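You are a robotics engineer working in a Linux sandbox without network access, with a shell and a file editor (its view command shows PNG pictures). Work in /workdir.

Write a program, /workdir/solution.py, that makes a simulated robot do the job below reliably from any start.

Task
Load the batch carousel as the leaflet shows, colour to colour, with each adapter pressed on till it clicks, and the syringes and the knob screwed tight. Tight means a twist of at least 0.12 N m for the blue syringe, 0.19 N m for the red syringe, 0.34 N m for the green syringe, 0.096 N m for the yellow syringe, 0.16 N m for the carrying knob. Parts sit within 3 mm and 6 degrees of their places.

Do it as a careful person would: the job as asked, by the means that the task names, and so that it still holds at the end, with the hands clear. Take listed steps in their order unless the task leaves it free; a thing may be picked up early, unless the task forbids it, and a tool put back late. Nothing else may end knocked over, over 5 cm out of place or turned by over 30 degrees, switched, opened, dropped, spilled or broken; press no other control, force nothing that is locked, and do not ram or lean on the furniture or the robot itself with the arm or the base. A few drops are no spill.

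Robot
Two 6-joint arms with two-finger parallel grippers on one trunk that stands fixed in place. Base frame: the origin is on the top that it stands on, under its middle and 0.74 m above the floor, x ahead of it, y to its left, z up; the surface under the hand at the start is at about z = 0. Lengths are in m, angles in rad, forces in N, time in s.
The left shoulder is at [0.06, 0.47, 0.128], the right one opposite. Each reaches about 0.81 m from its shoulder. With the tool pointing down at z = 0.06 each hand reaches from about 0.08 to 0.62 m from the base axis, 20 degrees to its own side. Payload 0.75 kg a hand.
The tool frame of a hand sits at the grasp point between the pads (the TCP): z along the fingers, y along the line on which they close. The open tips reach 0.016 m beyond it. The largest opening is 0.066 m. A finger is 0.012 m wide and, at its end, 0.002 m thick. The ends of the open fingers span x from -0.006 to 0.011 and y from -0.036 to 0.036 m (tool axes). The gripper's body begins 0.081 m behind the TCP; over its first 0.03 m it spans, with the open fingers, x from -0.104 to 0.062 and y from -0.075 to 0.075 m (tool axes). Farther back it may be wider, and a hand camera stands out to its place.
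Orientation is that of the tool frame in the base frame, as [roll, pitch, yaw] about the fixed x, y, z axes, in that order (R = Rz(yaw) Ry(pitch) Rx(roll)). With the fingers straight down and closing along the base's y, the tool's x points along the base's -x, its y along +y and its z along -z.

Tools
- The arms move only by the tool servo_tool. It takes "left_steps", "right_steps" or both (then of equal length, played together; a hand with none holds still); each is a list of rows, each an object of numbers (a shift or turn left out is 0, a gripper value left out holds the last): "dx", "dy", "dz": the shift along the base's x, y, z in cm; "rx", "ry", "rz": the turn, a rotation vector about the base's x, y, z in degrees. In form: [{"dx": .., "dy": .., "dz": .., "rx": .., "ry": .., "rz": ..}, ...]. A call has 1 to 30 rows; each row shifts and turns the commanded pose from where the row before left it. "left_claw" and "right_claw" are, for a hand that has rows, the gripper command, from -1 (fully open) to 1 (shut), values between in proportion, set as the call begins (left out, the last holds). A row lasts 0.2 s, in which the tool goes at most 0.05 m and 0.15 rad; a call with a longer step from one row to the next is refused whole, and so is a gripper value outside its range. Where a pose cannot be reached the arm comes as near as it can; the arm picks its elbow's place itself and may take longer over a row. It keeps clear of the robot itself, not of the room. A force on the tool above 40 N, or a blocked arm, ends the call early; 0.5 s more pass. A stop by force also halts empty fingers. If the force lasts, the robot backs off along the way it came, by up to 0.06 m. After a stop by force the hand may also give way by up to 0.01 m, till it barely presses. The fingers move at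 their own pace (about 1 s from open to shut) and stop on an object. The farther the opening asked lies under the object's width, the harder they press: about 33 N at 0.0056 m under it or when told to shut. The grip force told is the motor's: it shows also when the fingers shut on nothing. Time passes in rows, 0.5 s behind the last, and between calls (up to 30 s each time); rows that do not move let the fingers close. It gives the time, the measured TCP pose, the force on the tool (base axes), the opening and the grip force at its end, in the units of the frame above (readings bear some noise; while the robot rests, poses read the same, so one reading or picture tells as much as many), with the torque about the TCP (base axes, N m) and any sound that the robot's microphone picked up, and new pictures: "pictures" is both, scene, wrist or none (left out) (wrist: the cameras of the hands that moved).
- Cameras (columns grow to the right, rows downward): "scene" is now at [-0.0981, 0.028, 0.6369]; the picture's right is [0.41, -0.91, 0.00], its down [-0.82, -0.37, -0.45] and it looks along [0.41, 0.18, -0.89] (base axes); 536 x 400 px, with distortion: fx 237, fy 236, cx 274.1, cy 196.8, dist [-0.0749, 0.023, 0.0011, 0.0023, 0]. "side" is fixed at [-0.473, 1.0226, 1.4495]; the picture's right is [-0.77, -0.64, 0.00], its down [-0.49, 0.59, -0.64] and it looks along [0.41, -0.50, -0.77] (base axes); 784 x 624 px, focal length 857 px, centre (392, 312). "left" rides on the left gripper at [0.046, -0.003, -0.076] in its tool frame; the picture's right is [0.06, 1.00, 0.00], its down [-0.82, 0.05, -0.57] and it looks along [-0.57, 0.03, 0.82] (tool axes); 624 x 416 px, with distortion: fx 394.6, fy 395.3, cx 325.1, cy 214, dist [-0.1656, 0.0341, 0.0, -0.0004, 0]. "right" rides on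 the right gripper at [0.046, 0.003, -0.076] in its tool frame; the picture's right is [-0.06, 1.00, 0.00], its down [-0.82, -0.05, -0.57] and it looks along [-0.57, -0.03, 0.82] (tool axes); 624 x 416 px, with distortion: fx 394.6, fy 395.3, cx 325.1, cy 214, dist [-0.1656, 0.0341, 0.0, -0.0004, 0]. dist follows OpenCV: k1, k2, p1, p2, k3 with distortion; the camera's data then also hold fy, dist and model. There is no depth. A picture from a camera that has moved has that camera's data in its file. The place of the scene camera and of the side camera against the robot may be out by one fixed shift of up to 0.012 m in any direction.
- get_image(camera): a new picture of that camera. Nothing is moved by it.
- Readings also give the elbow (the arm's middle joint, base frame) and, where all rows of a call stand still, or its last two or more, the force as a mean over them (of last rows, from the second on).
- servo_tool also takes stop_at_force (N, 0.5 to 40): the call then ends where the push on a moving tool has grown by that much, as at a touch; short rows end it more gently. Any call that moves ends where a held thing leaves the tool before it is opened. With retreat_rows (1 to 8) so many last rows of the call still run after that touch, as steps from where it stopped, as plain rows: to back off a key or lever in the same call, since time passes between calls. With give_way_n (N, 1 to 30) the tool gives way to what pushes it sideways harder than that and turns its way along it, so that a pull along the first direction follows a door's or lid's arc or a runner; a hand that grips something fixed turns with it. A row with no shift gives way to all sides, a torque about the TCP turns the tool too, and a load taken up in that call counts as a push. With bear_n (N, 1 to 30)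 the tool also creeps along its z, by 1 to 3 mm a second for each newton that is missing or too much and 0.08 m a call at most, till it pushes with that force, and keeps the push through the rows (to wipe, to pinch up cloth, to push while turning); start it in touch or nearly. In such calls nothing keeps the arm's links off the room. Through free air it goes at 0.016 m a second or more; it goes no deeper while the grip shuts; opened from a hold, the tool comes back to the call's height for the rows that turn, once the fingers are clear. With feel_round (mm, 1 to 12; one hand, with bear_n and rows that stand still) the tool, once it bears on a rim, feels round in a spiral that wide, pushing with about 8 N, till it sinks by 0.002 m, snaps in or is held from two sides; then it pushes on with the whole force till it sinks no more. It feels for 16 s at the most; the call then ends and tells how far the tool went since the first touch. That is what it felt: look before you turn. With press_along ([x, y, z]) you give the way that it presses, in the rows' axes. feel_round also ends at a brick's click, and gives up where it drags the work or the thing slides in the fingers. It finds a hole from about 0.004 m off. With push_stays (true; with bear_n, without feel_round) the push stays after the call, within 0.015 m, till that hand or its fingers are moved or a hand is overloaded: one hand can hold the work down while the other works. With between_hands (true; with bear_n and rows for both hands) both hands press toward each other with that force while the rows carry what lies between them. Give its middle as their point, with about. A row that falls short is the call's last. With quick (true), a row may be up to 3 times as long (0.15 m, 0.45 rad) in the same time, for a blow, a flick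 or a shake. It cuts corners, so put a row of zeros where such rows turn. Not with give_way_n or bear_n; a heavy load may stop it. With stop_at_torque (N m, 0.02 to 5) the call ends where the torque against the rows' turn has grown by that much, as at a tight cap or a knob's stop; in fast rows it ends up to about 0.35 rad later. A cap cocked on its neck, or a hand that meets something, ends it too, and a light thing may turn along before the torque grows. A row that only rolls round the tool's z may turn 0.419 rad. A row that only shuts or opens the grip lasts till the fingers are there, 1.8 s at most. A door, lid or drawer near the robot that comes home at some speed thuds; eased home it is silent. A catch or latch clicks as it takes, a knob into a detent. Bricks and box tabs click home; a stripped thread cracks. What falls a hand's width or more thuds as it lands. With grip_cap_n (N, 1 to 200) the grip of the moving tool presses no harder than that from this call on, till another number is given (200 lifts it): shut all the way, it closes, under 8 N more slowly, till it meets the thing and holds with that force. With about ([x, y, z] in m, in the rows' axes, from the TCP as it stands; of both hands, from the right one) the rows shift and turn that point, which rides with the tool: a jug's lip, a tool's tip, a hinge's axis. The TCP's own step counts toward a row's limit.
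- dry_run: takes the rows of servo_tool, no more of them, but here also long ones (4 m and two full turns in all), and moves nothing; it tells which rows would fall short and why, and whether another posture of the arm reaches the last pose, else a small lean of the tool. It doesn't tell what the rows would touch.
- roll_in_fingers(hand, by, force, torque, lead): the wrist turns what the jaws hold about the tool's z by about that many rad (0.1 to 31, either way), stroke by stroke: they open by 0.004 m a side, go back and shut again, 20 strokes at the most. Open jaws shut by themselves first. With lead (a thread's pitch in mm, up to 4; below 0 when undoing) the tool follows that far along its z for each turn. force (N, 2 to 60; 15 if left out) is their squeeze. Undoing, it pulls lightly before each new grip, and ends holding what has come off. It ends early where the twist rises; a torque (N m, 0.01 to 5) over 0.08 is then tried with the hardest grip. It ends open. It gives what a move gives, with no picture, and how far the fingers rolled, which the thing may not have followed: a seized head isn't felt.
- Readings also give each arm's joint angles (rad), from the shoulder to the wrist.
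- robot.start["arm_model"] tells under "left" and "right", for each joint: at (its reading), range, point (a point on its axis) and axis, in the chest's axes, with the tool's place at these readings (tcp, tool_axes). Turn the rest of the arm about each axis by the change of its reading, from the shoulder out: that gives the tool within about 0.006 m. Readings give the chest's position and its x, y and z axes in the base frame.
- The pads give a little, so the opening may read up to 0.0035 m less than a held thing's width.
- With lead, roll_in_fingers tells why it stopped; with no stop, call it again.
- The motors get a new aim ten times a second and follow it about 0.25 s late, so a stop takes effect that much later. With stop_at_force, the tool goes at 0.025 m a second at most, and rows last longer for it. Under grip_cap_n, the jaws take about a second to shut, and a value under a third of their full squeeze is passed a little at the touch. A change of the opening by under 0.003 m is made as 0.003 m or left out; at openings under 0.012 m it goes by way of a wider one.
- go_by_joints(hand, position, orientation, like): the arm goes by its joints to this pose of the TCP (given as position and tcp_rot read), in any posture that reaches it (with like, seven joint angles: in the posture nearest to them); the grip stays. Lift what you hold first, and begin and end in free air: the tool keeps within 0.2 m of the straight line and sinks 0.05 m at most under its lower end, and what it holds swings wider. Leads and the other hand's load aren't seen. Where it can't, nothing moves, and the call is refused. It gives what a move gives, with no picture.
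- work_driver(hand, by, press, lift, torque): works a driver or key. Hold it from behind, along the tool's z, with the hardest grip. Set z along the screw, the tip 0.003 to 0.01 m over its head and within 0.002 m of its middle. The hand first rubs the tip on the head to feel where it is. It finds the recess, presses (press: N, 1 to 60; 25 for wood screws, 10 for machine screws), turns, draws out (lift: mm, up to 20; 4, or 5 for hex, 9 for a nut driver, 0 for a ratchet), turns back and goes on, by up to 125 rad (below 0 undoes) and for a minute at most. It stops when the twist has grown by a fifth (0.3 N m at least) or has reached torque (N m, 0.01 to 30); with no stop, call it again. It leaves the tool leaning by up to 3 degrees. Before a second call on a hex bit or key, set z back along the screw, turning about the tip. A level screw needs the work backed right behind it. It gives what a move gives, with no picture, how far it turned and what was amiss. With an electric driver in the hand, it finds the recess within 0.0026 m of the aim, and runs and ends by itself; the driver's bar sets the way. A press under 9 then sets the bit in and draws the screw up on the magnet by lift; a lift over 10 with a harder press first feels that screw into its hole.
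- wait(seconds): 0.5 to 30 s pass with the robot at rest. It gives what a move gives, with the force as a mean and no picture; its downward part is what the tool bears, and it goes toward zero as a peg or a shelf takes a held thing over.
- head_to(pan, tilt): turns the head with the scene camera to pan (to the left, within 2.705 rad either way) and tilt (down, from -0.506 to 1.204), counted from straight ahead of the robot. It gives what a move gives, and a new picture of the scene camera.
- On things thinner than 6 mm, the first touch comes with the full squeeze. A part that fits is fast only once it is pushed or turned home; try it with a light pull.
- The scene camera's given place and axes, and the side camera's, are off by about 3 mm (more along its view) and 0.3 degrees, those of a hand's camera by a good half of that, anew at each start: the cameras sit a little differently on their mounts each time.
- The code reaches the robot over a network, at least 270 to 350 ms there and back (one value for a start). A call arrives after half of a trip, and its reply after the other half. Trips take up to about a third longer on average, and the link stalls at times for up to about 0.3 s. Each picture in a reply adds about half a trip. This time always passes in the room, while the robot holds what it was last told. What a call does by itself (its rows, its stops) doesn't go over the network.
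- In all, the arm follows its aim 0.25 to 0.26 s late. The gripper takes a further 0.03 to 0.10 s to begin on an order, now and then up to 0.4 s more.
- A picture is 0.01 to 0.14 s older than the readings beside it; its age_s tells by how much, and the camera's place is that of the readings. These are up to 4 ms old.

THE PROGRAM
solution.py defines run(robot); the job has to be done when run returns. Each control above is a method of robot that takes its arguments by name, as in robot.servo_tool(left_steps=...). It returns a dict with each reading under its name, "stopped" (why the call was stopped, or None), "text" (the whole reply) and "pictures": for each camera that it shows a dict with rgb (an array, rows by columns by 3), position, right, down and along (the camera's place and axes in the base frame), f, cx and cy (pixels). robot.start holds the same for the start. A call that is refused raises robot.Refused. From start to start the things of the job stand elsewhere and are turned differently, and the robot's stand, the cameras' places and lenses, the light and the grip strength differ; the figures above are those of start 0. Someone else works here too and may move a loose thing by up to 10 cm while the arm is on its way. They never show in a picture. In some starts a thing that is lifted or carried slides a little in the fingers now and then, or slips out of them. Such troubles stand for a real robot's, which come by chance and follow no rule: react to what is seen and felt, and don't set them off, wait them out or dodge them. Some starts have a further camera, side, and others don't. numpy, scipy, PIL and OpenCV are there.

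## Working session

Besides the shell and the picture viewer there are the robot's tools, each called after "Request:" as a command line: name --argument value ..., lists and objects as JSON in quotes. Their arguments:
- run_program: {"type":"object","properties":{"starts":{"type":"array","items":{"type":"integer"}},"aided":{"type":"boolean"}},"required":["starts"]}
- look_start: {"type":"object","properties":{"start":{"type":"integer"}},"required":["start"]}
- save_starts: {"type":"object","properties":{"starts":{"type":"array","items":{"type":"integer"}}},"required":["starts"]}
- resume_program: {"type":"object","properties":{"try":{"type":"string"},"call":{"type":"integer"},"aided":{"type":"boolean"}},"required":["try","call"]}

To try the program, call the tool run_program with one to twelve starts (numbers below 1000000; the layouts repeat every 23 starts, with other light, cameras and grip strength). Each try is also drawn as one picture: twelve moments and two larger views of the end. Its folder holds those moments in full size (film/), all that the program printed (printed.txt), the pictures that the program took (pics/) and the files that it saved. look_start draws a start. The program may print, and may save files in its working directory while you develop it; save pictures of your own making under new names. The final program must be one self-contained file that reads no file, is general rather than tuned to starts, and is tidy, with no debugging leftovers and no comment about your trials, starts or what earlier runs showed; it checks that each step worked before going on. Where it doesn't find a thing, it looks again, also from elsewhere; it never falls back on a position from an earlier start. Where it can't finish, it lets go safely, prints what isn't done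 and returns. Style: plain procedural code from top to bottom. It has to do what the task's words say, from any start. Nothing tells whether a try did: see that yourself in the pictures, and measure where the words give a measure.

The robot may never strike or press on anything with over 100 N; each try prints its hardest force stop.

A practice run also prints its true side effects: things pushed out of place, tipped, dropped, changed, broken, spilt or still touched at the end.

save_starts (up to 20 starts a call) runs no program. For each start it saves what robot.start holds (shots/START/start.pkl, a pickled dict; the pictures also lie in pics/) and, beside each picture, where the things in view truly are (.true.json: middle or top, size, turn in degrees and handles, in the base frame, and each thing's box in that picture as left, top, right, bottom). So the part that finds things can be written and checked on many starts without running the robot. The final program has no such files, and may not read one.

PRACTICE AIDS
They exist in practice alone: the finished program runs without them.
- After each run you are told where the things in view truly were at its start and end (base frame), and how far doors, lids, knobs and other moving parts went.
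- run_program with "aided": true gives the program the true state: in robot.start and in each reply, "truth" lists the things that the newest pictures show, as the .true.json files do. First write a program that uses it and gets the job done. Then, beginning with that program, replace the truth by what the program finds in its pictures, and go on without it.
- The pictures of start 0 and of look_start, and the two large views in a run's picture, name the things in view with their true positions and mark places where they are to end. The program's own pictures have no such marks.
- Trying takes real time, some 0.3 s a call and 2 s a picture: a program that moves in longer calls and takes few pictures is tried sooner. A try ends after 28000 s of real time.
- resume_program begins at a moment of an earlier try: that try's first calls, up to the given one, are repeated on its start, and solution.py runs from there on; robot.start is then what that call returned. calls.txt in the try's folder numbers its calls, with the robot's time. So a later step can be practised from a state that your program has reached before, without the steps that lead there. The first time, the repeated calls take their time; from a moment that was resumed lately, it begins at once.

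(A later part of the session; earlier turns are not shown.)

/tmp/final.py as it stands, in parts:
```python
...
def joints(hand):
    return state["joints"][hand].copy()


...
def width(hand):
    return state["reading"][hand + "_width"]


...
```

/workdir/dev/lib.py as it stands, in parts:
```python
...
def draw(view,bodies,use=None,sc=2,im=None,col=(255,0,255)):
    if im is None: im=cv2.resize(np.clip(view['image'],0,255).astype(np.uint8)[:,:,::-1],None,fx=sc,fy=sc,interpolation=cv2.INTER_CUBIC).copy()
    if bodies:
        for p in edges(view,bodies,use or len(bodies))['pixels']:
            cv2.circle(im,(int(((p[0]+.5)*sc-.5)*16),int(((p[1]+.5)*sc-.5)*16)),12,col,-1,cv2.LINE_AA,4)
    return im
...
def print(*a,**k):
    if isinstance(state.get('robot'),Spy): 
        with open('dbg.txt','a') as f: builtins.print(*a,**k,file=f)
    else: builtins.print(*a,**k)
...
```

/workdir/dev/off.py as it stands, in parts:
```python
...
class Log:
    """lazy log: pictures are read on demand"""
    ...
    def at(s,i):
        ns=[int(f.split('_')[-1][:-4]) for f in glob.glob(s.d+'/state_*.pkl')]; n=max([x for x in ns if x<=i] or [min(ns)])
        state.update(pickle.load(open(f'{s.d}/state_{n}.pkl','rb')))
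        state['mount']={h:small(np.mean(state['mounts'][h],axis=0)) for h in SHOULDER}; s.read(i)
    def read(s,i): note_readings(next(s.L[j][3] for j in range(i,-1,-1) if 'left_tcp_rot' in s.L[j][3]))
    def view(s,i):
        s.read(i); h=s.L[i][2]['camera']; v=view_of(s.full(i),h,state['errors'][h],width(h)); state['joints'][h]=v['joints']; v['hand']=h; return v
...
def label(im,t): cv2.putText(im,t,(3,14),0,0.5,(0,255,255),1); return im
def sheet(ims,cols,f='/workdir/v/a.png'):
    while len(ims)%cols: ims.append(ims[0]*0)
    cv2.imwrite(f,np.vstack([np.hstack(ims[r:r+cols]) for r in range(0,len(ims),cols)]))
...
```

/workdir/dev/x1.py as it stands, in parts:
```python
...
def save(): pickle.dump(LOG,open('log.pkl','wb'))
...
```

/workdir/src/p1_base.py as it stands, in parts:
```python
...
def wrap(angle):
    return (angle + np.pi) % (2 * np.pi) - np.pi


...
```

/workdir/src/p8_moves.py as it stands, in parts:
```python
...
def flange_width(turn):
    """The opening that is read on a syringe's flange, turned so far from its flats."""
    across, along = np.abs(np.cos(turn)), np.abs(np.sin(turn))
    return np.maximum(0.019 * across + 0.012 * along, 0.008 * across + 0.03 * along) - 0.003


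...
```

Request:
run_program --starts '[163,164,165,167,170,171,172,176,178,179,181,183]'

```text
start 163: the program ran to its end; ended at 2259 s after 1008 calls; force stops 0; side effects: none; picture: runs/041_start163/film.png
truly, at the start (base frame, m): batch carousel middle [0.291, 0.214, 0.024], turned 0.0 degrees; blue vial cup middle [0.144, 0.292, 0.012], turned 76.0 degrees; blue vial middle [0.385, 0.446, 0.029], turned 59.0 degrees; red vial cup middle [0.208, 0.436, 0.012], turned 79.0 degrees; red vial middle [0.313, 0.481, 0.029], turned 42.0 degrees; green vial cup middle [0.157, 0.367, 0.012], turned 147.0 degrees; green vial middle [0.443, 0.152, 0.029], turned 117.0 degrees; yellow vial cup middle [0.137, 0.216, 0.012], turned -172.0 degrees; yellow vial middle [0.07, 0.227, 0.029], turned 56.0 degrees; blue vial adapter middle [0.39, -0.144, 0.015], turned 98.0 degrees; blue syringe middle [0.31, -0.085, 0.009], turned -36.0 degrees; red vial adapter middle [0.138, 0.146, 0.015], turned 116.0 degrees; red syringe middle [0.53, -0.135, 0.009], turned -81.0 degrees; green vial adapter middle [0.257, 0.005, 0.015], turned 168.0 degrees; green syringe middle [0.153, -0.063, 0.009], turned -14.0 degrees; yellow vial adapter middle [0.144, 0.054, 0.015], turned -111.0 degrees
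truly, at the end (base frame, m): batch carousel middle [0.291, 0.214, 0.024], turned 0.0 degrees; blue vial cup middle [0.245, 0.168, 0.03], turned 141.0 degrees; blue vial middle [0.245, 0.167, 0.052], turned 31.0 degrees; red vial cup middle [0.244, 0.261, 0.03], turned 16.0 degrees; red vial middle [0.244, 0.261, 0.052], turned 173.0 degrees; green vial cup middle [0.339, 0.26, 0.03], turned 35.0 degrees; green vial middle [0.339, 0.261, 0.052], turned 122.0 degrees; yellow vial cup middle [0.338, 0.167, 0.03], turned 57.0 degrees; yellow vial middle [0.339, 0.167, 0.052], turned -65.0 degrees; blue vial adapter middle [0.245, 0.167, 0.085], turned 163.0 degrees; blue syringe middle [0.245, 0.168, 0.142], turned 36.0 degrees; red vial adapter middle [0.244, 0.261, 0.085], turned -12.0 degrees; red syringe middle [0.244, 0.262, 0.142], turned 133.0 degrees; green vial adapter middle [0.339, 0.261, 0.085], turned -172.0 degrees; green syringe middle [0.338, 0.261, 0.142], turned 52.0 degrees; yellow vial adapter middle [0.338, 0.167, 0.085], turned -151.0 degrees
left over [] cpu 142 MB 186 troubles []

start 164: the program ran to its end; ended at 2214 s after 979 calls; force stops 0; side effects: none; picture: runs/041_start164/film.png
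truly, at the start (base frame, m): batch carousel middle [0.386, 0.284, 0.024], turned 172.0 degrees; blue vial cup middle [0.393, 0.543, 0.012], turned 26.0 degrees; blue vial middle [0.199, 0.425, 0.029], turned 95.0 degrees; red vial cup middle [0.216, 0.255, 0.012], turned 173.0 degrees; red vial middle [0.13, 0.287, 0.029], turned 147.0 degrees; green vial cup middle [0.588, 0.53, 0.012], turned -178.0 degrees; green vial middle [0.352, 0.47, 0.029], turned -65.0 degrees; yellow vial cup middle [0.25, 0.494, 0.012], turned -121.0 degrees; yellow vial middle [0.475, 0.466, 0.029], turned -61.0 degrees; blue vial adapter middle [0.315, 0.092, 0.015], turned 18.0 degrees; blue syringe middle [0.394, -0.06, 0.009], turned 41.0 degrees; red vial adapter middle [0.371, -0.117, 0.015], turned -95.0 degrees; red syringe middle [0.335, -0.031, 0.009], turned -177.0 degrees; green vial adapter middle [0.263, 0.041, 0.015], turned -158.0 degrees; green syringe middle [0.234, -0.073, 0.009], turned 44.0 degrees; yellow vial adapter middle [0.082, 0.069, 0.015], turned 138.0 degrees
truly, at the end (base frame, m): batch carousel middle [0.386, 0.284, 0.024], turned 173.0 degrees; blue vial cup middle [0.438, 0.324, 0.03], turned -76.0 degrees; blue vial middle [0.437, 0.324, 0.052], turned 80.0 degrees; red vial cup middle [0.426, 0.232, 0.03], turned -45.0 degrees; red vial middle [0.426, 0.232, 0.052], turned -88.0 degrees; green vial cup middle [0.334, 0.244, 0.03], turned -35.0 degrees; green vial middle [0.334, 0.244, 0.052], turned -143.0 degrees; yellow vial cup middle [0.346, 0.337, 0.03], turned -176.0 degrees; yellow vial middle [0.346, 0.337, 0.052], turned 86.0 degrees; blue vial adapter middle [0.437, 0.324, 0.085], turned 37.0 degrees; blue syringe middle [0.436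, 0.324, 0.142], turned -121.0 degrees; red vial adapter middle [0.426, 0.232, 0.085], turned -26.0 degrees; red syringe middle [0.426, 0.233, 0.142], turned 94.0 degrees; green vial adapter middle [0.334, 0.244, 0.085], turned -177.0 degrees; green syringe middle [0.334, 0.245, 0.142], turned 31.0 degrees; yellow vial adapter middle [0.346, 0.337, 0.085], turned 18.0 degrees
left over [] cpu 145 MB 185 troubles []

start 165: the program ran to its end; ended at 2568 s after 1095 calls; force stops 0; side effects: none; picture: runs/041_start165/film.png
truly, at the start (base frame, m): batch carousel middle [0.204, 0.183, 0.024], turned -173.0 degrees; blue vial cup middle [0.258, 0.34, 0.012], turned 30.0 degrees; blue vial middle [0.352, 0.164, 0.029], turned -103.0 degrees; red vial cup middle [0.36, 0.268, 0.012], turned 161.0 degrees; red vial middle [0.227, 0.433, 0.029], turned 171.0 degrees; green vial cup middle [0.406, 0.435, 0.012], turned -37.0 degrees; green vial middle [0.471, 0.466, 0.029], turned -107.0 degrees; yellow vial cup middle [0.187, 0.345, 0.012], turned -7.0 degrees; yellow vial middle [0.351, 0.37, 0.029], turned -120.0 degrees; blue vial adapter middle [0.587, -0.091, 0.015], turned -73.0 degrees; blue syringe middle [0.432, 0.263, 0.009], turned 19.0 degrees; red vial adapter middle [0.352, 0.097, 0.015], turned -37.0 degrees; red syringe middle [0.303, -0.075, 0.009], turned -68.0 degrees; green vial adapter middle [0.141, -0.008, 0.015], turned 4.0 degrees; green syringe middle [0.417, 0.125, 0.012], turned -178.0 degrees; yellow vial adapter middle [0.355, -0.144, 0.015], turned 173.0 degrees
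truly, at the end (base frame, m): batch carousel middle [0.203, 0.183, 0.024], turned -175.0 degrees; blue vial cup middle [0.247, 0.233, 0.03], turned -67.0 degrees; blue vial middle [0.247, 0.233, 0.052], turned -44.0 degrees; red vial cup middle [0.255, 0.14, 0.03], turned 8.0 degrees; red vial middle [0.255, 0.139, 0.052], turned 65.0 degrees; green vial cup middle [0.162, 0.132, 0.03], turned -13.0 degrees; green vial middle [0.162, 0.131, 0.052], turned -94.0 degrees; yellow vial cup middle [0.153, 0.225, 0.03], turned -17.0 degrees; yellow vial middle [0.154, 0.225, 0.052], turned 42.0 degrees; blue vial adapter middle [0.247, 0.233, 0.085], turned 20.0 degrees; blue syringe middle [0.246, 0.234, 0.142], turned -122.0 degrees; red vial adapter middle [0.255, 0.139, 0.085], turned -99.0 degrees; red syringe middle [0.253, 0.14, 0.142], turned 174.0 degrees; green vial adapter middle [0.162, 0.131, 0.085], turned 53.0 degrees; green syringe middle [0.162, 0.131, 0.142], turned 41.0 degrees; yellow vial adapter middle [0.154, 0.226, 0.085], turned 88.0 degrees
left over [] cpu 164 MB 199 troubles []

start 167: the program ran to its end; ended at 2171 s after 928 calls; force stops 0; side effects: none; picture: runs/041_start167/film.png
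truly, at the start (base frame, m): batch carousel middle [0.29, 0.24, 0.024], turned -90.0 degrees; blue vial cup middle [0.34, 0.405, 0.012], turned 160.0 degrees; blue vial middle [0.425, 0.303, 0.029], turned -162.0 degrees; red vial cup middle [0.162, 0.095, 0.012], turned 49.0 degrees; red vial middle [0.483, 0.521, 0.029], turned 45.0 degrees; green vial cup middle [0.41, 0.504, 0.012], turned -99.0 degrees; green vial middle [0.249, 0.506, 0.029], turned 56.0 degrees; yellow vial cup middle [0.216, 0.441, 0.012], turned -11.0 degrees; yellow vial middle [0.446, 0.185, 0.029], turned 15.0 degrees; blue vial adapter middle [0.145, 0.264, 0.015], turned 99.0 degrees; blue syringe middle [0.51, -0.029, 0.009], turned 25.0 degrees; red vial adapter middle [0.251, -0.042, 0.015], turned -79.0 degrees; red syringe middle [0.163, -0.072, 0.009], turned -60.0 degrees; green vial adapter middle [0.304, 0.092, 0.015], turned 95.0 degrees; green syringe middle [0.337, -0.034, 0.009], turned -25.0 degrees; yellow vial adapter middle [0.207, 0.025, 0.015], turned -103.0 degrees
truly, at the end (base frame, m): batch carousel middle [0.29, 0.24, 0.024], turned -90.0 degrees; blue vial cup middle [0.243, 0.287, 0.03], turned 123.0 degrees; blue vial middle [0.243, 0.287, 0.052], turned 19.0 degrees; red vial cup middle [0.336, 0.287, 0.03], turned -8.0 degrees; red vial middle [0.336, 0.286, 0.052], turned 76.0 degrees; green vial cup middle [0.336, 0.193, 0.03], turned 67.0 degrees; green vial middle [0.336, 0.193, 0.052], turned -94.0 degrees; yellow vial cup middle [0.244, 0.194, 0.03], turned 30.0 degrees; yellow vial middle [0.245, 0.194, 0.052], turned 17.0 degrees; blue vial adapter middle [0.243, 0.287, 0.085], turned -36.0 degrees; blue syringe middle [0.242, 0.288,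 0.142], turned -45.0 degrees; red vial adapter middle [0.336, 0.286, 0.085], turned -26.0 degrees; red syringe middle [0.335, 0.287, 0.142], turned 52.0 degrees; green vial adapter middle [0.336, 0.193, 0.085], turned 20.0 degrees; green syringe middle [0.335, 0.193, 0.142], turned 178.0 degrees; yellow vial adapter middle [0.245, 0.194, 0.085], turned -71.0 degrees
left over [] cpu 142 MB 185 troubles []

start 170: the program ran to its end; ended at 2773 s after 1228 calls; force stops 0; side effects: none; picture: runs/041_start170/film.png
truly, at the start (base frame, m): batch carousel middle [0.29, 0.19, 0.024], turned -90.0 degrees; blue vial cup middle [0.21, 0.434, 0.012], turned -89.0 degrees; blue vial middle [0.404, 0.367, 0.029], turned 179.0 degrees; red vial cup middle [0.02, 0.317, 0.012], turned 154.0 degrees; red vial middle [0.515, 0.451, 0.029], turned 178.0 degrees; green vial cup middle [0.44, 0.302, 0.012], turned 55.0 degrees; green vial middle [0.32, 0.343, 0.029], turned 11.0 degrees; yellow vial cup middle [0.29, 0.47, 0.012], turned -78.0 degrees; yellow vial middle [0.256, 0.351, 0.029], turned 68.0 degrees; blue vial adapter middle [0.111, 0.252, 0.015], turned -75.0 degrees; blue syringe middle [0.159, -0.038, 0.009], turned -161.0 degrees; red vial adapter middle [0.434, 0.173, 0.015], turned -85.0 degrees; red syringe middle [0.492, -0.08, 0.009], turned -30.0 degrees; green vial adapter middle [0.327, 0.019, 0.015], turned 108.0 degrees; green syringe middle [0.466, 0.081, 0.012], turned -75.0 degrees; yellow vial adapter middle [0.15, 0.03, 0.015], turned -62.0 degrees
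truly, at the end (base frame, m): batch carousel middle [0.287, 0.192, 0.024], turned -91.0 degrees; blue vial cup middle [0.241, 0.239, 0.03], turned -118.0 degrees; blue vial middle [0.241, 0.239, 0.052], turned -11.0 degrees; red vial cup middle [0.335, 0.238, 0.03], turned 132.0 degrees; red vial middle [0.335, 0.237, 0.052], turned -114.0 degrees; green vial cup middle [0.332, 0.144, 0.03], turned -92.0 degrees; green vial middle [0.332, 0.144, 0.052], turned -147.0 degrees; yellow vial cup middle [0.239, 0.146, 0.03], turned -61.0 degrees; yellow vial middle [0.239, 0.146, 0.052], turned 55.0 degrees; blue vial adapter middle [0.241, 0.239, 0.085], turned 143.0 degrees; blue syringe middle [0.241, 0.24, 0.142], turned -51.0 degrees; red vial adapter middle [0.335, 0.237, 0.085], turned -73.0 degrees; red syringe middle [0.335, 0.237, 0.142], turned -133.0 degrees; green vial adapter middle [0.332, 0.144, 0.085], turned -8.0 degrees; green syringe middle [0.233, -0.02, 0.012], turned -9.0 degrees; yellow vial adapter middle [0.239, 0.146, 0.085], turned -31.0 degrees
left over ['green syringe'] cpu 148 MB 196 troubles ['606 the left hand did not get hold of the green syringe', '637 the left hand did not get hold of the green syringe', '668 the left hand did not get hold of the green syringe', '702 the left hand did not get hold of the green syringe', '753 the left hand did not get hold of the green syringe', '786 the left hand did not get hold of the green syringe', '816 the left hand did not get hold of the green syringe', '847 the left hand did not get hold of the green syringe', '895 the left hand did not get hold of the green syringe']

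start 171: the program ran to its end; ended at 2473 s after 1076 calls; force stops 0; side effects: none; picture: runs/041_start171/film.png
truly, at the start (base frame, m): batch carousel middle [0.357, 0.205, 0.024], turned -92.0 degrees; blue vial cup middle [0.5, 0.232, 0.012], turned -177.0 degrees; blue vial middle [0.243, 0.389, 0.029], turned 107.0 degrees; red vial cup middle [0.362, 0.383, 0.012], turned 17.0 degrees; red vial middle [0.493, 0.482, 0.029], turned 173.0 degrees; green vial cup middle [0.188, 0.453, 0.012], turned -110.0 degrees; green vial middle [0.156, 0.309, 0.029], turned 38.0 degrees; yellow vial cup middle [0.18, 0.19, 0.012], turned -16.0 degrees; yellow vial middle [0.481, 0.396, 0.029], turned 2.0 degrees; blue vial adapter middle [0.199, 0.061, 0.015], turned -36.0 degrees; blue syringe middle [0.338, -0.115, 0.009], turned 40.0 degrees; red vial adapter middle [0.146, 0.126, 0.015], turned 68.0 degrees; red syringe middle [0.457, -0.1, 0.016], turned -134.0 degrees; green vial adapter middle [0.259, -0.017, 0.015], turned 131.0 degrees; green syringe middle [0.59, -0.099, 0.009], turned 43.0 degrees; yellow vial adapter middle [0.256, -0.111, 0.015], turned -74.0 degrees
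truly, at the end (base frame, m): batch carousel middle [0.356, 0.206, 0.024], turned -92.0 degrees; blue vial cup middle [0.311, 0.254, 0.03], turned -175.0 degrees; blue vial middle [0.311, 0.254, 0.052], turned -81.0 degrees; red vial cup middle [0.404, 0.251, 0.03], turned -85.0 degrees; red vial middle [0.405, 0.251, 0.052], turned -144.0 degrees; green vial cup middle [0.401, 0.158, 0.03], turned -78.0 degrees; green vial middle [0.402, 0.158, 0.052], turned 147.0 degrees; yellow vial cup middle [0.307, 0.16, 0.03], turned 166.0 degrees; yellow vial middle [0.308, 0.159, 0.052], turned -51.0 degrees; blue vial adapter middle [0.311, 0.254, 0.085], turned -165.0 degrees; blue syringe middle [0.31, 0.254, 0.142], turned 143.0 degrees; red vial adapter middle [0.405, 0.251, 0.085], turned 102.0 degrees; red syringe middle [0.404, 0.25, 0.142], turned -120.0 degrees; green vial adapter middle [0.402, 0.158, 0.085], turned -108.0 degrees; green syringe middle [0.401, 0.159, 0.142], turned 100.0 degrees; yellow vial adapter middle [0.308, 0.159, 0.086], turned -56.0 degrees
left over [] cpu 145 MB 183 troubles ['282 the green cup did not go home', '292 the green cup did not go home', '624 the right arm was stopped: stopped in row 7 (right hand): the held']

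start 172: the program ran to its end; ended at 2409 s after 1025 calls; force stops 0; side effects: none; picture: runs/041_start172/film.png
truly, at the start (base frame, m): batch carousel middle [0.278, 0.189, 0.024], turned 90.0 degrees; blue vial cup middle [0.414, 0.352, 0.012], turned 24.0 degrees; blue vial middle [0.453, 0.457, 0.029], turned -26.0 degrees; red vial cup middle [0.275, 0.019, 0.012], turned -52.0 degrees; red vial middle [0.233, 0.367, 0.029], turned 131.0 degrees; green vial cup middle [0.114, 0.307, 0.012], turned 56.0 degrees; green vial middle [0.316, 0.376, 0.029], turned 87.0 degrees; yellow vial cup middle [0.215, 0.445, 0.012], turned 40.0 degrees; yellow vial middle [0.049, 0.262, 0.029], turned 19.0 degrees; blue vial adapter middle [0.157, -0.129, 0.015], turned -9.0 degrees; blue syringe middle [0.171, -0.003, 0.009], turned 30.0 degrees; red vial adapter middle [0.229, -0.122, 0.015], turned -39.0 degrees; red syringe middle [0.438, 0.182, 0.009], turned -144.0 degrees; green vial adapter middle [0.347, -0.096, 0.015], turned 34.0 degrees; green syringe middle [0.099, 0.138, 0.009], turned 81.0 degrees; yellow vial adapter middle [0.309, 0.326, 0.015], turned -20.0 degrees
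truly, at the end (base frame, m): batch carousel middle [0.276, 0.189, 0.024], turned 89.0 degrees; blue vial cup middle [0.322, 0.14, 0.03], turned -150.0 degrees; blue vial middle [0.323, 0.14, 0.052], turned -159.0 degrees; red vial cup middle [0.229, 0.143, 0.03], turned 46.0 degrees; red vial middle [0.229, 0.142, 0.052], turned 103.0 degrees; green vial cup middle [0.231, 0.236, 0.03], turned 76.0 degrees; green vial middle [0.231, 0.235, 0.052], turned -141.0 degrees; yellow vial cup middle [0.324, 0.234, 0.03], turned -67.0 degrees; yellow vial middle [0.325, 0.233, 0.052], turned 114.0 degrees; blue vial adapter middle [0.323, 0.14, 0.085], turned -45.0 degrees; blue syringe middle [0.322, 0.141, 0.142], turned 172.0 degrees; red vial adapter middle [0.229, 0.142, 0.085], turned -30.0 degrees; red syringe middle [0.229, 0.143, 0.142], turned -149.0 degrees; green vial adapter middle [0.231, 0.235, 0.085], turned -157.0 degrees; green syringe middle [0.231, 0.235, 0.142], turned 128.0 degrees; yellow vial adapter middle [0.325, 0.233, 0.085], turned 4.0 degrees
left over [] cpu 151 MB 188 troubles []

start 176: the program ran to its end; ended at 2530 s after 1135 calls; force stops 0; side effects: none; picture: runs/041_start176/film.png
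truly, at the start (base frame, m): batch carousel middle [0.309, 0.209, 0.024], turned -94.0 degrees; blue vial cup middle [0.176, 0.388, 0.012], turned 155.0 degrees; blue vial middle [0.397, 0.381, 0.029], turned 59.0 degrees; red vial cup middle [0.553, 0.463, 0.012], turned -70.0 degrees; red vial middle [0.477, 0.285, 0.029], turned -34.0 degrees; green vial cup middle [0.389, 0.446, 0.012], turned -88.0 degrees; green vial middle [0.282, 0.38, 0.029], turned 171.0 degrees; yellow vial cup middle [0.308, 0.473, 0.012], turned 161.0 degrees; yellow vial middle [0.486, 0.222, 0.029], turned -53.0 degrees; blue vial adapter middle [0.414, -0.15, 0.015], turned 12.0 degrees; blue syringe middle [0.539, -0.193, 0.009], turned 111.0 degrees; red vial adapter middle [0.35, -0.153, 0.015], turned 159.0 degrees; red syringe middle [0.322, 0.047, 0.009], turned -46.0 degrees; green vial adapter middle [0.214, -0.003, 0.015], turned -49.0 degrees; green syringe middle [0.262, -0.079, 0.009], turned 129.0 degrees; yellow vial adapter middle [0.161, 0.134, 0.015], turned -169.0 degrees
truly, at the end (base frame, m): batch carousel middle [0.307, 0.209, 0.024], turned -96.0 degrees; blue vial cup middle [0.265, 0.26, 0.03], turned 81.0 degrees; blue vial middle [0.265, 0.26, 0.052], turned -151.0 degrees; red vial cup middle [0.358, 0.251, 0.03], turned -126.0 degrees; red vial middle [0.358, 0.25, 0.052], turned -28.0 degrees; green vial cup middle [0.349, 0.158, 0.03], turned 38.0 degrees; green vial middle [0.35, 0.157, 0.052], turned -111.0 degrees; yellow vial cup middle [0.256, 0.167, 0.03], turned 177.0 degrees; yellow vial middle [0.257, 0.167, 0.052], turned -74.0 degrees; blue vial adapter middle [0.265, 0.26, 0.085], turned -97.0 degrees; blue syringe middle [0.264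, 0.261, 0.142], turned 133.0 degrees; red vial adapter middle [0.358, 0.25, 0.085], turned -131.0 degrees; red syringe middle [0.357, 0.25, 0.142], turned 51.0 degrees; green vial adapter middle [0.35, 0.158, 0.085], turned 73.0 degrees; green syringe middle [0.349, 0.158, 0.142], turned 90.0 degrees; yellow vial adapter middle [0.257, 0.167, 0.085], turned -135.0 degrees
left over [] cpu 148 MB 187 troubles ['308 the blue cup did not go home']

start 178: the program ran to its end; ended at 2429 s after 1062 calls; force stops 0; side effects: none; picture: runs/041_start178/film.png
truly, at the start (base frame, m): batch carousel middle [0.362, 0.224, 0.024], turned -1.0 degrees; blue vial cup middle [0.302, 0.377, 0.012], turned 177.0 degrees; blue vial middle [0.208, 0.292, 0.029], turned -136.0 degrees; red vial cup middle [0.311, 0.444, 0.012], turned -176.0 degrees; red vial middle [0.399, 0.378, 0.029], turned -111.0 degrees; green vial cup middle [0.107, 0.296, 0.012], turned 111.0 degrees; green vial middle [0.367, 0.479, 0.029], turned 105.0 degrees; yellow vial cup middle [0.193, 0.216, 0.012], turned -76.0 degrees; yellow vial middle [0.237, 0.366, 0.029], turned -150.0 degrees; blue vial adapter middle [0.579, -0.101, 0.015], turned 72.0 degrees; blue syringe middle [0.358, 0.036, 0.012], turned 123.0 degrees; red vial adapter middle [0.327, -0.076, 0.015], turned -158.0 degrees; red syringe middle [0.148, -0.041, 0.009], turned -47.0 degrees; green vial adapter middle [0.302, -0.002, 0.015], turned 68.0 degrees; green syringe middle [0.348, -0.033, 0.009], turned -81.0 degrees; yellow vial adapter middle [0.176, 0.098, 0.015], turned 169.0 degrees
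truly, at the end (base frame, m): batch carousel middle [0.362, 0.224, 0.024], turned -1.0 degrees; blue vial cup middle [0.315, 0.177, 0.03], turned -147.0 degrees; blue vial middle [0.316, 0.177, 0.052], turned -137.0 degrees; red vial cup middle [0.316, 0.271, 0.03], turned 136.0 degrees; red vial middle [0.317, 0.271, 0.052], turned 59.0 degrees; green vial cup middle [0.409, 0.269, 0.03], turned 57.0 degrees; green vial middle [0.41, 0.269, 0.052], turned 124.0 degrees; yellow vial cup middle [0.408, 0.177, 0.03], turned 82.0 degrees; yellow vial middle [0.408, 0.177, 0.052], turned -47.0 degrees; blue vial adapter middle [0.316, 0.177, 0.085], turned 85.0 degrees; blue syringe middle [0.315, 0.177, 0.142], turned -146.0 degrees; red vial adapter middle [0.317, 0.271, 0.085], turned 71.0 degrees; red syringe middle [0.316, 0.271, 0.142], turned 146.0 degrees; green vial adapter middle [0.41, 0.269, 0.085], turned 75.0 degrees; green syringe middle [0.41, 0.269, 0.142], turned -128.0 degrees; yellow vial adapter middle [0.408, 0.177, 0.086], turned -43.0 degrees
left over [] cpu 137 MB 186 troubles []

start 179: the program ran to its end; ended at 2226 s after 970 calls; force stops 0; side effects: none; picture: runs/041_start179/film.png
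truly, at the start (base frame, m): batch carousel middle [0.34, 0.19, 0.024], turned -90.0 degrees; blue vial cup middle [0.367, 0.043, 0.012], turned -54.0 degrees; blue vial middle [0.247, 0.497, 0.029], turned 140.0 degrees; red vial cup middle [0.177, 0.223, 0.012], turned -149.0 degrees; red vial middle [0.488, 0.466, 0.029], turned -53.0 degrees; green vial cup middle [0.448, 0.367, 0.012], turned 61.0 degrees; green vial middle [0.383, 0.469, 0.029], turned 99.0 degrees; yellow vial cup middle [0.2, 0.383, 0.012], turned -122.0 degrees; yellow vial middle [0.338, 0.362, 0.029], turned -72.0 degrees; blue vial adapter middle [0.482, 0.266, 0.015], turned -35.0 degrees; blue syringe middle [0.376, -0.121, 0.009], turned -52.0 degrees; red vial adapter middle [0.48, 0.175, 0.015], turned -97.0 degrees; red syringe middle [0.243, -0.047, 0.009], turned -82.0 degrees; green vial adapter middle [0.236, -0.157, 0.015], turned 16.0 degrees; green syringe middle [0.55, -0.185, 0.009], turned 56.0 degrees; yellow vial adapter middle [0.266, 0.349, 0.015], turned -134.0 degrees
truly, at the end (base frame, m): batch carousel middle [0.34, 0.19, 0.024], turned -90.0 degrees; blue vial cup middle [0.293, 0.237, 0.03], turned -45.0 degrees; blue vial middle [0.294, 0.236, 0.052], turned -72.0 degrees; red vial cup middle [0.387, 0.237, 0.03], turned 167.0 degrees; red vial middle [0.388, 0.238, 0.052], turned -36.0 degrees; green vial cup middle [0.387, 0.143, 0.03], turned -116.0 degrees; green vial middle [0.387, 0.143, 0.052], turned -65.0 degrees; yellow vial cup middle [0.294, 0.143, 0.03], turned -84.0 degrees; yellow vial middle [0.294, 0.143, 0.052], turned -75.0 degrees; blue vial adapter middle [0.293, 0.236, 0.085], turned 157.0 degrees; blue syringe middle [0.293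, 0.236, 0.142], turned -46.0 degrees; red vial adapter middle [0.387, 0.238, 0.085], turned -95.0 degrees; red syringe middle [0.387, 0.238, 0.142], turned 50.0 degrees; green vial adapter middle [0.386, 0.143, 0.086], turned -77.0 degrees; green syringe middle [0.384, 0.144, 0.143], turned 91.0 degrees; yellow vial adapter middle [0.294, 0.143, 0.085], turned -143.0 degrees
left over [] cpu 137 MB 185 troubles []

start 181: the program ran to its end; ended at 2291 s after 975 calls; force stops 0; side effects: none; picture: runs/041_start181/film.png
truly, at the start (base frame, m): batch carousel middle [0.259, 0.149, 0.024], turned 1.0 degrees; blue vial cup middle [0.313, 0.376, 0.012], turned -143.0 degrees; blue vial middle [0.217, 0.32, 0.029], turned -177.0 degrees; red vial cup middle [0.241, 0.391, 0.012], turned 161.0 degrees; red vial middle [0.39, 0.43, 0.029], turned -46.0 degrees; green vial cup middle [0.273, 0.476, 0.012], turned -28.0 degrees; green vial middle [0.533, 0.487, 0.029], turned 74.0 degrees; yellow vial cup middle [0.442, 0.152, 0.012], turned 16.0 degrees; yellow vial middle [0.402, 0.285, 0.029], turned -43.0 degrees; blue vial adapter middle [0.38, -0.148, 0.015], turned 45.0 degrees; blue syringe middle [0.295, -0.132, 0.009], turned 78.0 degrees; red vial adapter middle [0.316, -0.108, 0.015], turned -86.0 degrees; red syringe middle [0.513, -0.126, 0.009], turned 133.0 degrees; green vial adapter middle [0.336, 0.004, 0.015], turned -56.0 degrees; green syringe middle [0.166, -0.108, 0.009], turned -143.0 degrees; yellow vial adapter middle [0.279, -0.012, 0.015], turned 13.0 degrees
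truly, at the end (base frame, m): batch carousel middle [0.258, 0.149, 0.024], turned 0.0 degrees; blue vial cup middle [0.213, 0.102, 0.03], turned -100.0 degrees; blue vial middle [0.213, 0.102, 0.052], turned -166.0 degrees; red vial cup middle [0.213, 0.196, 0.03], turned 140.0 degrees; red vial middle [0.213, 0.196, 0.052], turned 108.0 degrees; green vial cup middle [0.306, 0.196, 0.03], turned -163.0 degrees; green vial middle [0.306, 0.196, 0.052], turned -25.0 degrees; yellow vial cup middle [0.306, 0.103, 0.03], turned -135.0 degrees; yellow vial middle [0.306, 0.103, 0.052], turned -138.0 degrees; blue vial adapter middle [0.213, 0.102, 0.085], turned 126.0 degrees; blue syringe middle [0.213, 0.103, 0.142], turned 36.0 degrees; red vial adapter middle [0.213, 0.196, 0.085], turned -149.0 degrees; red syringe middle [0.213, 0.197, 0.142], turned 119.0 degrees; green vial adapter middle [0.306, 0.196, 0.085], turned -6.0 degrees; green syringe middle [0.306, 0.197, 0.142], turned -114.0 degrees; yellow vial adapter middle [0.306, 0.103, 0.085], turned -62.0 degrees
left over [] cpu 149 MB 204 troubles []

start 183: the program ran to its end; ended at 2482 s after 1109 calls; force stops 0; side effects: none; picture: runs/041_start183/film.png
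truly, at the start (base frame, m): batch carousel middle [0.29, 0.19, 0.024], turned -90.0 degrees; blue vial cup middle [0.034, 0.333, 0.012], turned 79.0 degrees; blue vial middle [0.215, 0.409, 0.029], turned -115.0 degrees; red vial cup middle [0.196, 0.34, 0.012], turned -83.0 degrees; red vial middle [0.105, 0.25, 0.029], turned 108.0 degrees; green vial cup middle [0.398, 0.44, 0.012], turned 164.0 degrees; green vial middle [0.399, 0.359, 0.029], turned 78.0 degrees; yellow vial cup middle [0.294, 0.477, 0.012], turned 105.0 degrees; yellow vial middle [0.443, 0.131, 0.029], turned 19.0 degrees; blue vial adapter middle [0.083, 0.028, 0.015], turned 37.0 degrees; blue syringe middle [0.382, -0.062, 0.011], turned 163.0 degrees; red vial adapter middle [0.106, -0.071, 0.015], turned 135.0 degrees; red syringe middle [0.395, -0.108, 0.013], turned 158.0 degrees; green vial adapter middle [0.179, 0.003, 0.015], turned -11.0 degrees; green syringe middle [0.444, 0.224, 0.009], turned 156.0 degrees; yellow vial adapter middle [0.146, 0.061, 0.015], turned -136.0 degrees
truly, at the end (base frame, m): batch carousel middle [0.289, 0.19, 0.024], turned -91.0 degrees; blue vial cup middle [0.243, 0.237, 0.03], turned 151.0 degrees; blue vial middle [0.242, 0.236, 0.052], turned 45.0 degrees; red vial cup middle [0.336, 0.236, 0.03], turned 175.0 degrees; red vial middle [0.336, 0.235, 0.052], turned 178.0 degrees; green vial cup middle [0.334, 0.142, 0.03], turned -31.0 degrees; green vial middle [0.334, 0.142, 0.052], turned -130.0 degrees; yellow vial cup middle [0.241, 0.143, 0.03], turned 155.0 degrees; yellow vial middle [0.242, 0.143, 0.052], turned 46.0 degrees; blue vial adapter middle [0.242, 0.236, 0.085], turned -164.0 degrees; blue syringe middle [0.241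, 0.237, 0.142], turned 129.0 degrees; red vial adapter middle [0.335, 0.236, 0.085], turned -140.0 degrees; red syringe middle [0.335, 0.237, 0.142], turned 60.0 degrees; green vial adapter middle [0.334, 0.142, 0.085], turned -75.0 degrees; green syringe middle [0.334, 0.142, 0.142], turned 174.0 degrees; yellow vial adapter middle [0.242, 0.144, 0.085], turned -104.0 degrees
left over [] cpu 153 MB 183 troubles []
```

```bash
cd /workdir/runs; grep -n -A75 -m1 -E "^green syringe" 041_start170/dbg.txt | cut -c1-130
```

```text
243:green syringe 544 1276
244-   detour left 3 0.1 [45. 23.]
245-   see green syringe [-1.4  2.2  5.1] 14.6 86.0 0.74 256
246-   pick left cost 1.43 slant 4.0 open 31 547
247-   see green syringe [0.2 0.5 0.1] 14.6 85.0 0.77 321
248-   short [-0.7  0.1 -0. ]
249-   reached [-0.7  0.1 -0. ] [-8.5, 8.0, -0.7]
250-   held [-1.2 -0.5 10.2  0.  44.1  0.1] 0.04 0.84 143 width 0.0151 556 294 143
251-   set down [269. -63.   9.] 90.0 0.36
252-   detour left 3 0.15 [-9. 56.]
253-   see green syringe [ 1.9 -2.3  6.1] 15.6 86.0 0.78 264
254-   pick right cost 0.1 slant 4.0 open 31 566
255-   errs [2.8 2.4 2.  1.7 1.9 1.5]
256-   see green syringe [-0.   0.1  0.7] 16.3 86.0 0.77 323
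257-   short [ 0.2 -0.5 -0.7]
258-   reached [ 0.2 -0.5 -0.7] [1.7, 4.1, -1.9]
259-   held [ 0.4  0.4 -0.   0.  -0.3 -0.1] 0.69 0.7 314 width 0.0151 581 314 313
260-   meet [249. -77. 184.] [74. 67.] 0.25 581
261-   held [-0.  -0.5  0.4  0.  -0.1 -0.1] 0.66 0.65 314 width 0.0151 585 314 314
262-   air [-0.1 -0.8 -1.8  1.  -0.3  0. ] 0.56 167
263-   air [ 0.  -0.1 -0.3  0.2 -0.1  0. ] 0.62 214
264-   flange 0.0 0.0284
265-   flange 76.0 0.0241
266-   flange 56.0 0.027
267-   flange -34.0 0.0259
268-   flange 88.0 0.022
269-   width 0.0418
270-the left hand did not get hold of the green syringe
271-green syringe 609 1419
272-   held [ 0.1 -0.3  0.2  0.  -0.1 -0. ] 0.71 0.72 314 width 0.0151 610 314 314
273-   meet [284. -82. 170.] [82. 66.] 0.27 610
274-   held [ 0.4 -0.1  0.7  0.  -0.1 -0.2] 0.63 0.63 309 width 0.0151 615 309 306
275-   air [-0.2 -0.7 -1.5  1.3  0.   0. ] 0.61 170
276-   air [ 0.1 -0.   0.   0.1 -0.1  0. ] 0.62 221
277-   flange 0.0 0.0284
278-   flange 76.0 0.0238
279-   flange 56.0 0.0266
280-   flange 88.0 0.022
281-   flange 42.0 0.0281
282-   width 0.0421
283-the left hand did not get hold of the green syringe
284-green syringe 640 1480
285-   meet [305. -33. 162.] [85. 67.] 0.27 640
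286-   held [-0.2 -0.3  0.1  0.   0.1 -0.1] 0.56 0.56 306 width 0.0151 645 306 309
287-   air [ 0.2 -0.6 -1.7  0.9 -0.3  0. ] 0.56 153
288-   air [ 0.2 -0.2 -0.3  0.2  0.1  0. ] 0.62 221
289-   flange 0.0 0.0284
290-   flange 76.0 0.0238
291-   flange -46.0 0.0223
292-   flange 88.0 0.0216
293-   flange 50.0 0.0277
294-   width 0.0418
295-the left hand did not get hold of the green syringe
296-green syringe 671 1549
297-   held [ 0.2 -0.3 -0.  -0.  -0.1  0.1] 0.58 0.57 299 width 0.0151 672 299 298
298-   meet [322. -31. 165.] [79. 56.] 0.27 672
299-   held [ 0.3 -0.1  0.2  0.   0.1 -0.2] 0.57 0.6 327 width 0.0151 678 327 327
300-   air [ 0.3 -0.6 -1.6  1.  -0.5  0. ] 0.52 159
301-   air [ 0.7  0.2 -0.5  0.1 -0.   0. ] 0.56 213
302-   flange 0.0 0.0284
303-   flange 76.0 0.0234
304-   flange 56.0 0.0266
305-   flange 88.0 0.0212
306-   flange 88.0 0.0212
307-   width 0.0425
308-the left hand did not get hold of the green syringe
309-green syringe 705 1616
310-   set down [236. -95.   9.] 90.0 0.23
311-   see green syringe [-0.   1.2  5.4] 14.9 87.0 0.77 269
312-   pick right cost 0.06 slant 3.0 open 31 715
313-   see green syringe [-0.4 -0.2  0.8] 15.6 86.0 0.78 329
314-   short [0.5 0.6 0.6]
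315-   reached [0.5 0.6 0.6] [0.9, -0.7, -1.0]
316-   held [ 0.8 -0.4  0.1  0.  -0.1  0.1] 0.65 0.65 323 width 0.0151 724 323 322
317-   meet [333. -39. 179.] [73. 56.] 0.27 724
318-   held [ 0.1 -0.1  0.1  0.   0.1  0.1] 0.59 0.56 322 width 0.0151 728 322 322
```

```bash
cd /workdir/runs; grep -n -B16 -A3 "did not go home" 041_start171/dbg.txt 041_start176/dbg.txt | cut -d/ -f2- | cut -c8-150; grep -h reached 041_*/dbg.txt | sed 's/[][,]/ /g' | awk '{print $4}' | sort -n | awk '{a[NR]=$1} END{print NR, a[1],a[2],a[3],a[int(NR*0.1)],a[int(NR/2)],a[int(NR*0.9)],a[NR-1],a[NR]}'; grep -h short 041_*/dbg.txt | wc -l
```

```text
-47-   carousel [ 0.3  0.2 -0.1] [0.98] 613
-48-   seated knob [ 0.1 -0.1 -0.9  0.1  0.   0. ] 1.0 1.0 51 0.0
-49-green cup 244 674
-50-   see green cup [ 1.4  0.2 -0.6] 12.4 0.0 1.0 111
-51-   pick left cost 1.02 slant 15.0 open 56 261
-52-   see green cup [0.3 0.  0.3] 12.7 0.0 1.0 151
-53-   short [-0.  -0.6 -1.3]
-54-   reached [-0.  -0.6 -1.3] [-0.8, 0.1, -2.9]
-55-   held [-0.4  1.   0.2 -0.  -0.5 -0. ] 1.0 1.0 122 width 0.0403 270 122 122
-56-   detour left 3 0.3 [13. 14.]
-57-   held [-0.3 -0.6  0.1  0.  -0.1  0. ] 1.0 1.0 100 width 0.0403 273 100 100
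-58-   carousel [-0.5 -0.6  0.2] [0.95] 473
-59-   errs [1.2 0.9 1.1 0.9 0.8 0.7]
-60-   entered [1.3 0.7 5.4] [-3.9, 2.0, 4.4] (0, 0)
-61-   lowered [ 1.2 -0.2  3.2] 0.5 [-5.4, 4.5, 10.1]  281
-62-   held [ 0.  -0.9 -1.1  0.   0.   0. ] 1.0 1.0 60 width 0.0397 282 60 60
:63:the green cup did not go home
-64-green cup 284 741
-65-   held [-0.3 -0.8  0.2 -0.   0.  -0. ] 0.79 0.79 81 width 0.0397 285 81 81
-66-   held [-0.3 -0.3  0.5 -0.   0.  -0. ] 0.79 0.79 82 width 0.0397 287 82 82
-67-   carousel [0.3 0.  0.1] [0.86] 454
-68-   entered [ 0.4 -0.1  4.2] [-3.0, 1.8, 2.6] (0, 0)
-69-   lowered [ 0.3 -0.1  3.8] 0.4 [-9.5, 6.6, 9.6]  291
-70-   held [ 0.3 -0.7 -0.4  0.   0.   0. ] 1.0 1.0 60 width 0.0397 292 60 60
:71:the green cup did not go home
-72-green cup 294 760
-73-   set down [253.  82.   0.] 0.0 0.23
-74-   detour left 3 0.12 [11. 38.]

-86-   held [ 0.4  0.5 -0.2 -0.  -0.1  0. ] 0.94 0.94 89 width 0.04 267 89 89
-87-   carousel [0.2 0.3 0.1] [0.92] 460
-88-   seated yellow cup [-0.8 -0.4 -0.4  0.1  0.1 -0. ] 1.0 1.0 36 1.0
-89-blue cup 271 741
-90-   detour left 3 0.1 [40. 51.]
-91-   see blue cup [ 0.9 -0.6 -0.7] 12.3 0.0 1.0 114
-92-   pick left cost 0.57 slant 15.0 open 56 293
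-93-   see blue cup [ 0.  -0.1  0.1] 12.3 0.0 1.0 159
-94-   short [-0.3  0.2  0.1]
-95-   reached [-0.3  0.2  0.1] [-0.6, 1.3, -1.1]
-96-   held [-0.1 -0.2 -0.1  0.1 -0.4  0. ] 1.0 1.0 119 width 0.0407 301 119 119
-97-   held [-0.1 -0.2  0.8  0.   0.   0. ] 0.88 0.88 83 width 0.0407 303 83 83
-98-   carousel [ 0.5 -0.5 -0.2] [0.74] 281
-99-   entered [0.7 0.7 1.7] [0.5, -1.7, -0.7] (0, 0)
-100-   lowered [ 0.2  0.2 -1.3] 0.0 [-2.8, 2.8, -0.1]  307
-101-   held [ 7.4 -0.9 -7.3 -0.  -9.9 -0. ] 0.55 0.91 65 width 0.0407 308 65 65
:102:the blue cup did not go home
-103-blue cup 310 786
-104-   held [ -7.4   0.6   5.4  -0.  -13.5  -0. ] 0.38 1.0 66 width 0.0407 311 104 66
-105-   set down [132. 234.   0.] 0.0 0.21
231 -2.6 -2.5 -2.2 -1.3 -0.2 0.9 1.2 1.2
250
```

```bash
cd /workdir/dev; cat > v27.py <<'EOF'
from off import *
ims=[]
for r,s in (('041_start171',(273,282,292)),('041_start176',(303,308,311)),('041_start170',(585,587,589,590))):
    L=Log(r)
    for i in s:
        if L[i][0]!='get_image': continue
        L.at(i); v=L.view(i); ims.append(label(draw(v,[],sc=1),f'{r} {i} {L[i][1]} {v["hand"]}'))
sheet(ims,3)
EOF
python3 v27.py; cat > v30.py <<'EOF'
from off import *
P=[]
for d in sorted(glob.glob('/workdir/runs/0[34]*_start*')):
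    L=Log(d); seq=[]
    for j in range(400,len(L)):
        k=L[j][2]
        if k.get('left_claw')==1:
            L.read(j); w=width('left'); q=joints('left')
            if seq and (j-seq[-1][0]>4 or np.abs(q[:5]-seq[-1][1][:5]).max()>0.03): seq=[]
            if 0.0185<w<0.032: seq.append((j,q,w))
            else:
                if 0.012<w<0.0185: P+=[(np.degrees(abs(wrap(2*(a[5]-q[5]))/2)),b*1000,w*1000) for _,a,b in seq]
                seq=[]
P=np.array(sorted(P)); np.save('/tmp/fl.npy',P)
for lo in range(0,90,6):
    s=P[(P[:,0]>=lo)&(P[:,0]<lo+6)]
    if len(s): print(lo,len(s),np.percentile(s[:,1],[0,50,100]).round(1),round(flange_width(np.radians(lo+3))*1000,1),np.median(s[:,2]))
EOF
python3 v30.py
```

```text
Traceback (most recent call last):
  File "/workdir/dev/v30.py", line 8, in <module>
    L.read(j); w=width('left'); q=joints('left')
    ~~~~~~^^^
  File "/workdir/dev/off.py", line 18, in read
    def read(s,i): note_readings(next(s.L[j][3] for j in range(i,-1,-1) if 'left_tcp_rot' in s.L[j][3]))
                   ~~~~~~~~~~~~~^^^^^^^^^^^^^^^^^^^^^^^^^^^^^^^^^^^^^^^^^^^^^^^^^^^^^^^^^^^^^^^^^^^^^^^^
  File "/workdir/src/p4_arm.py", line 93, in note_readings
    state["heard"] += str(reply.get("heard") or "")
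    ~~~~~^^^^^^^^^
KeyError: 'heard'
```

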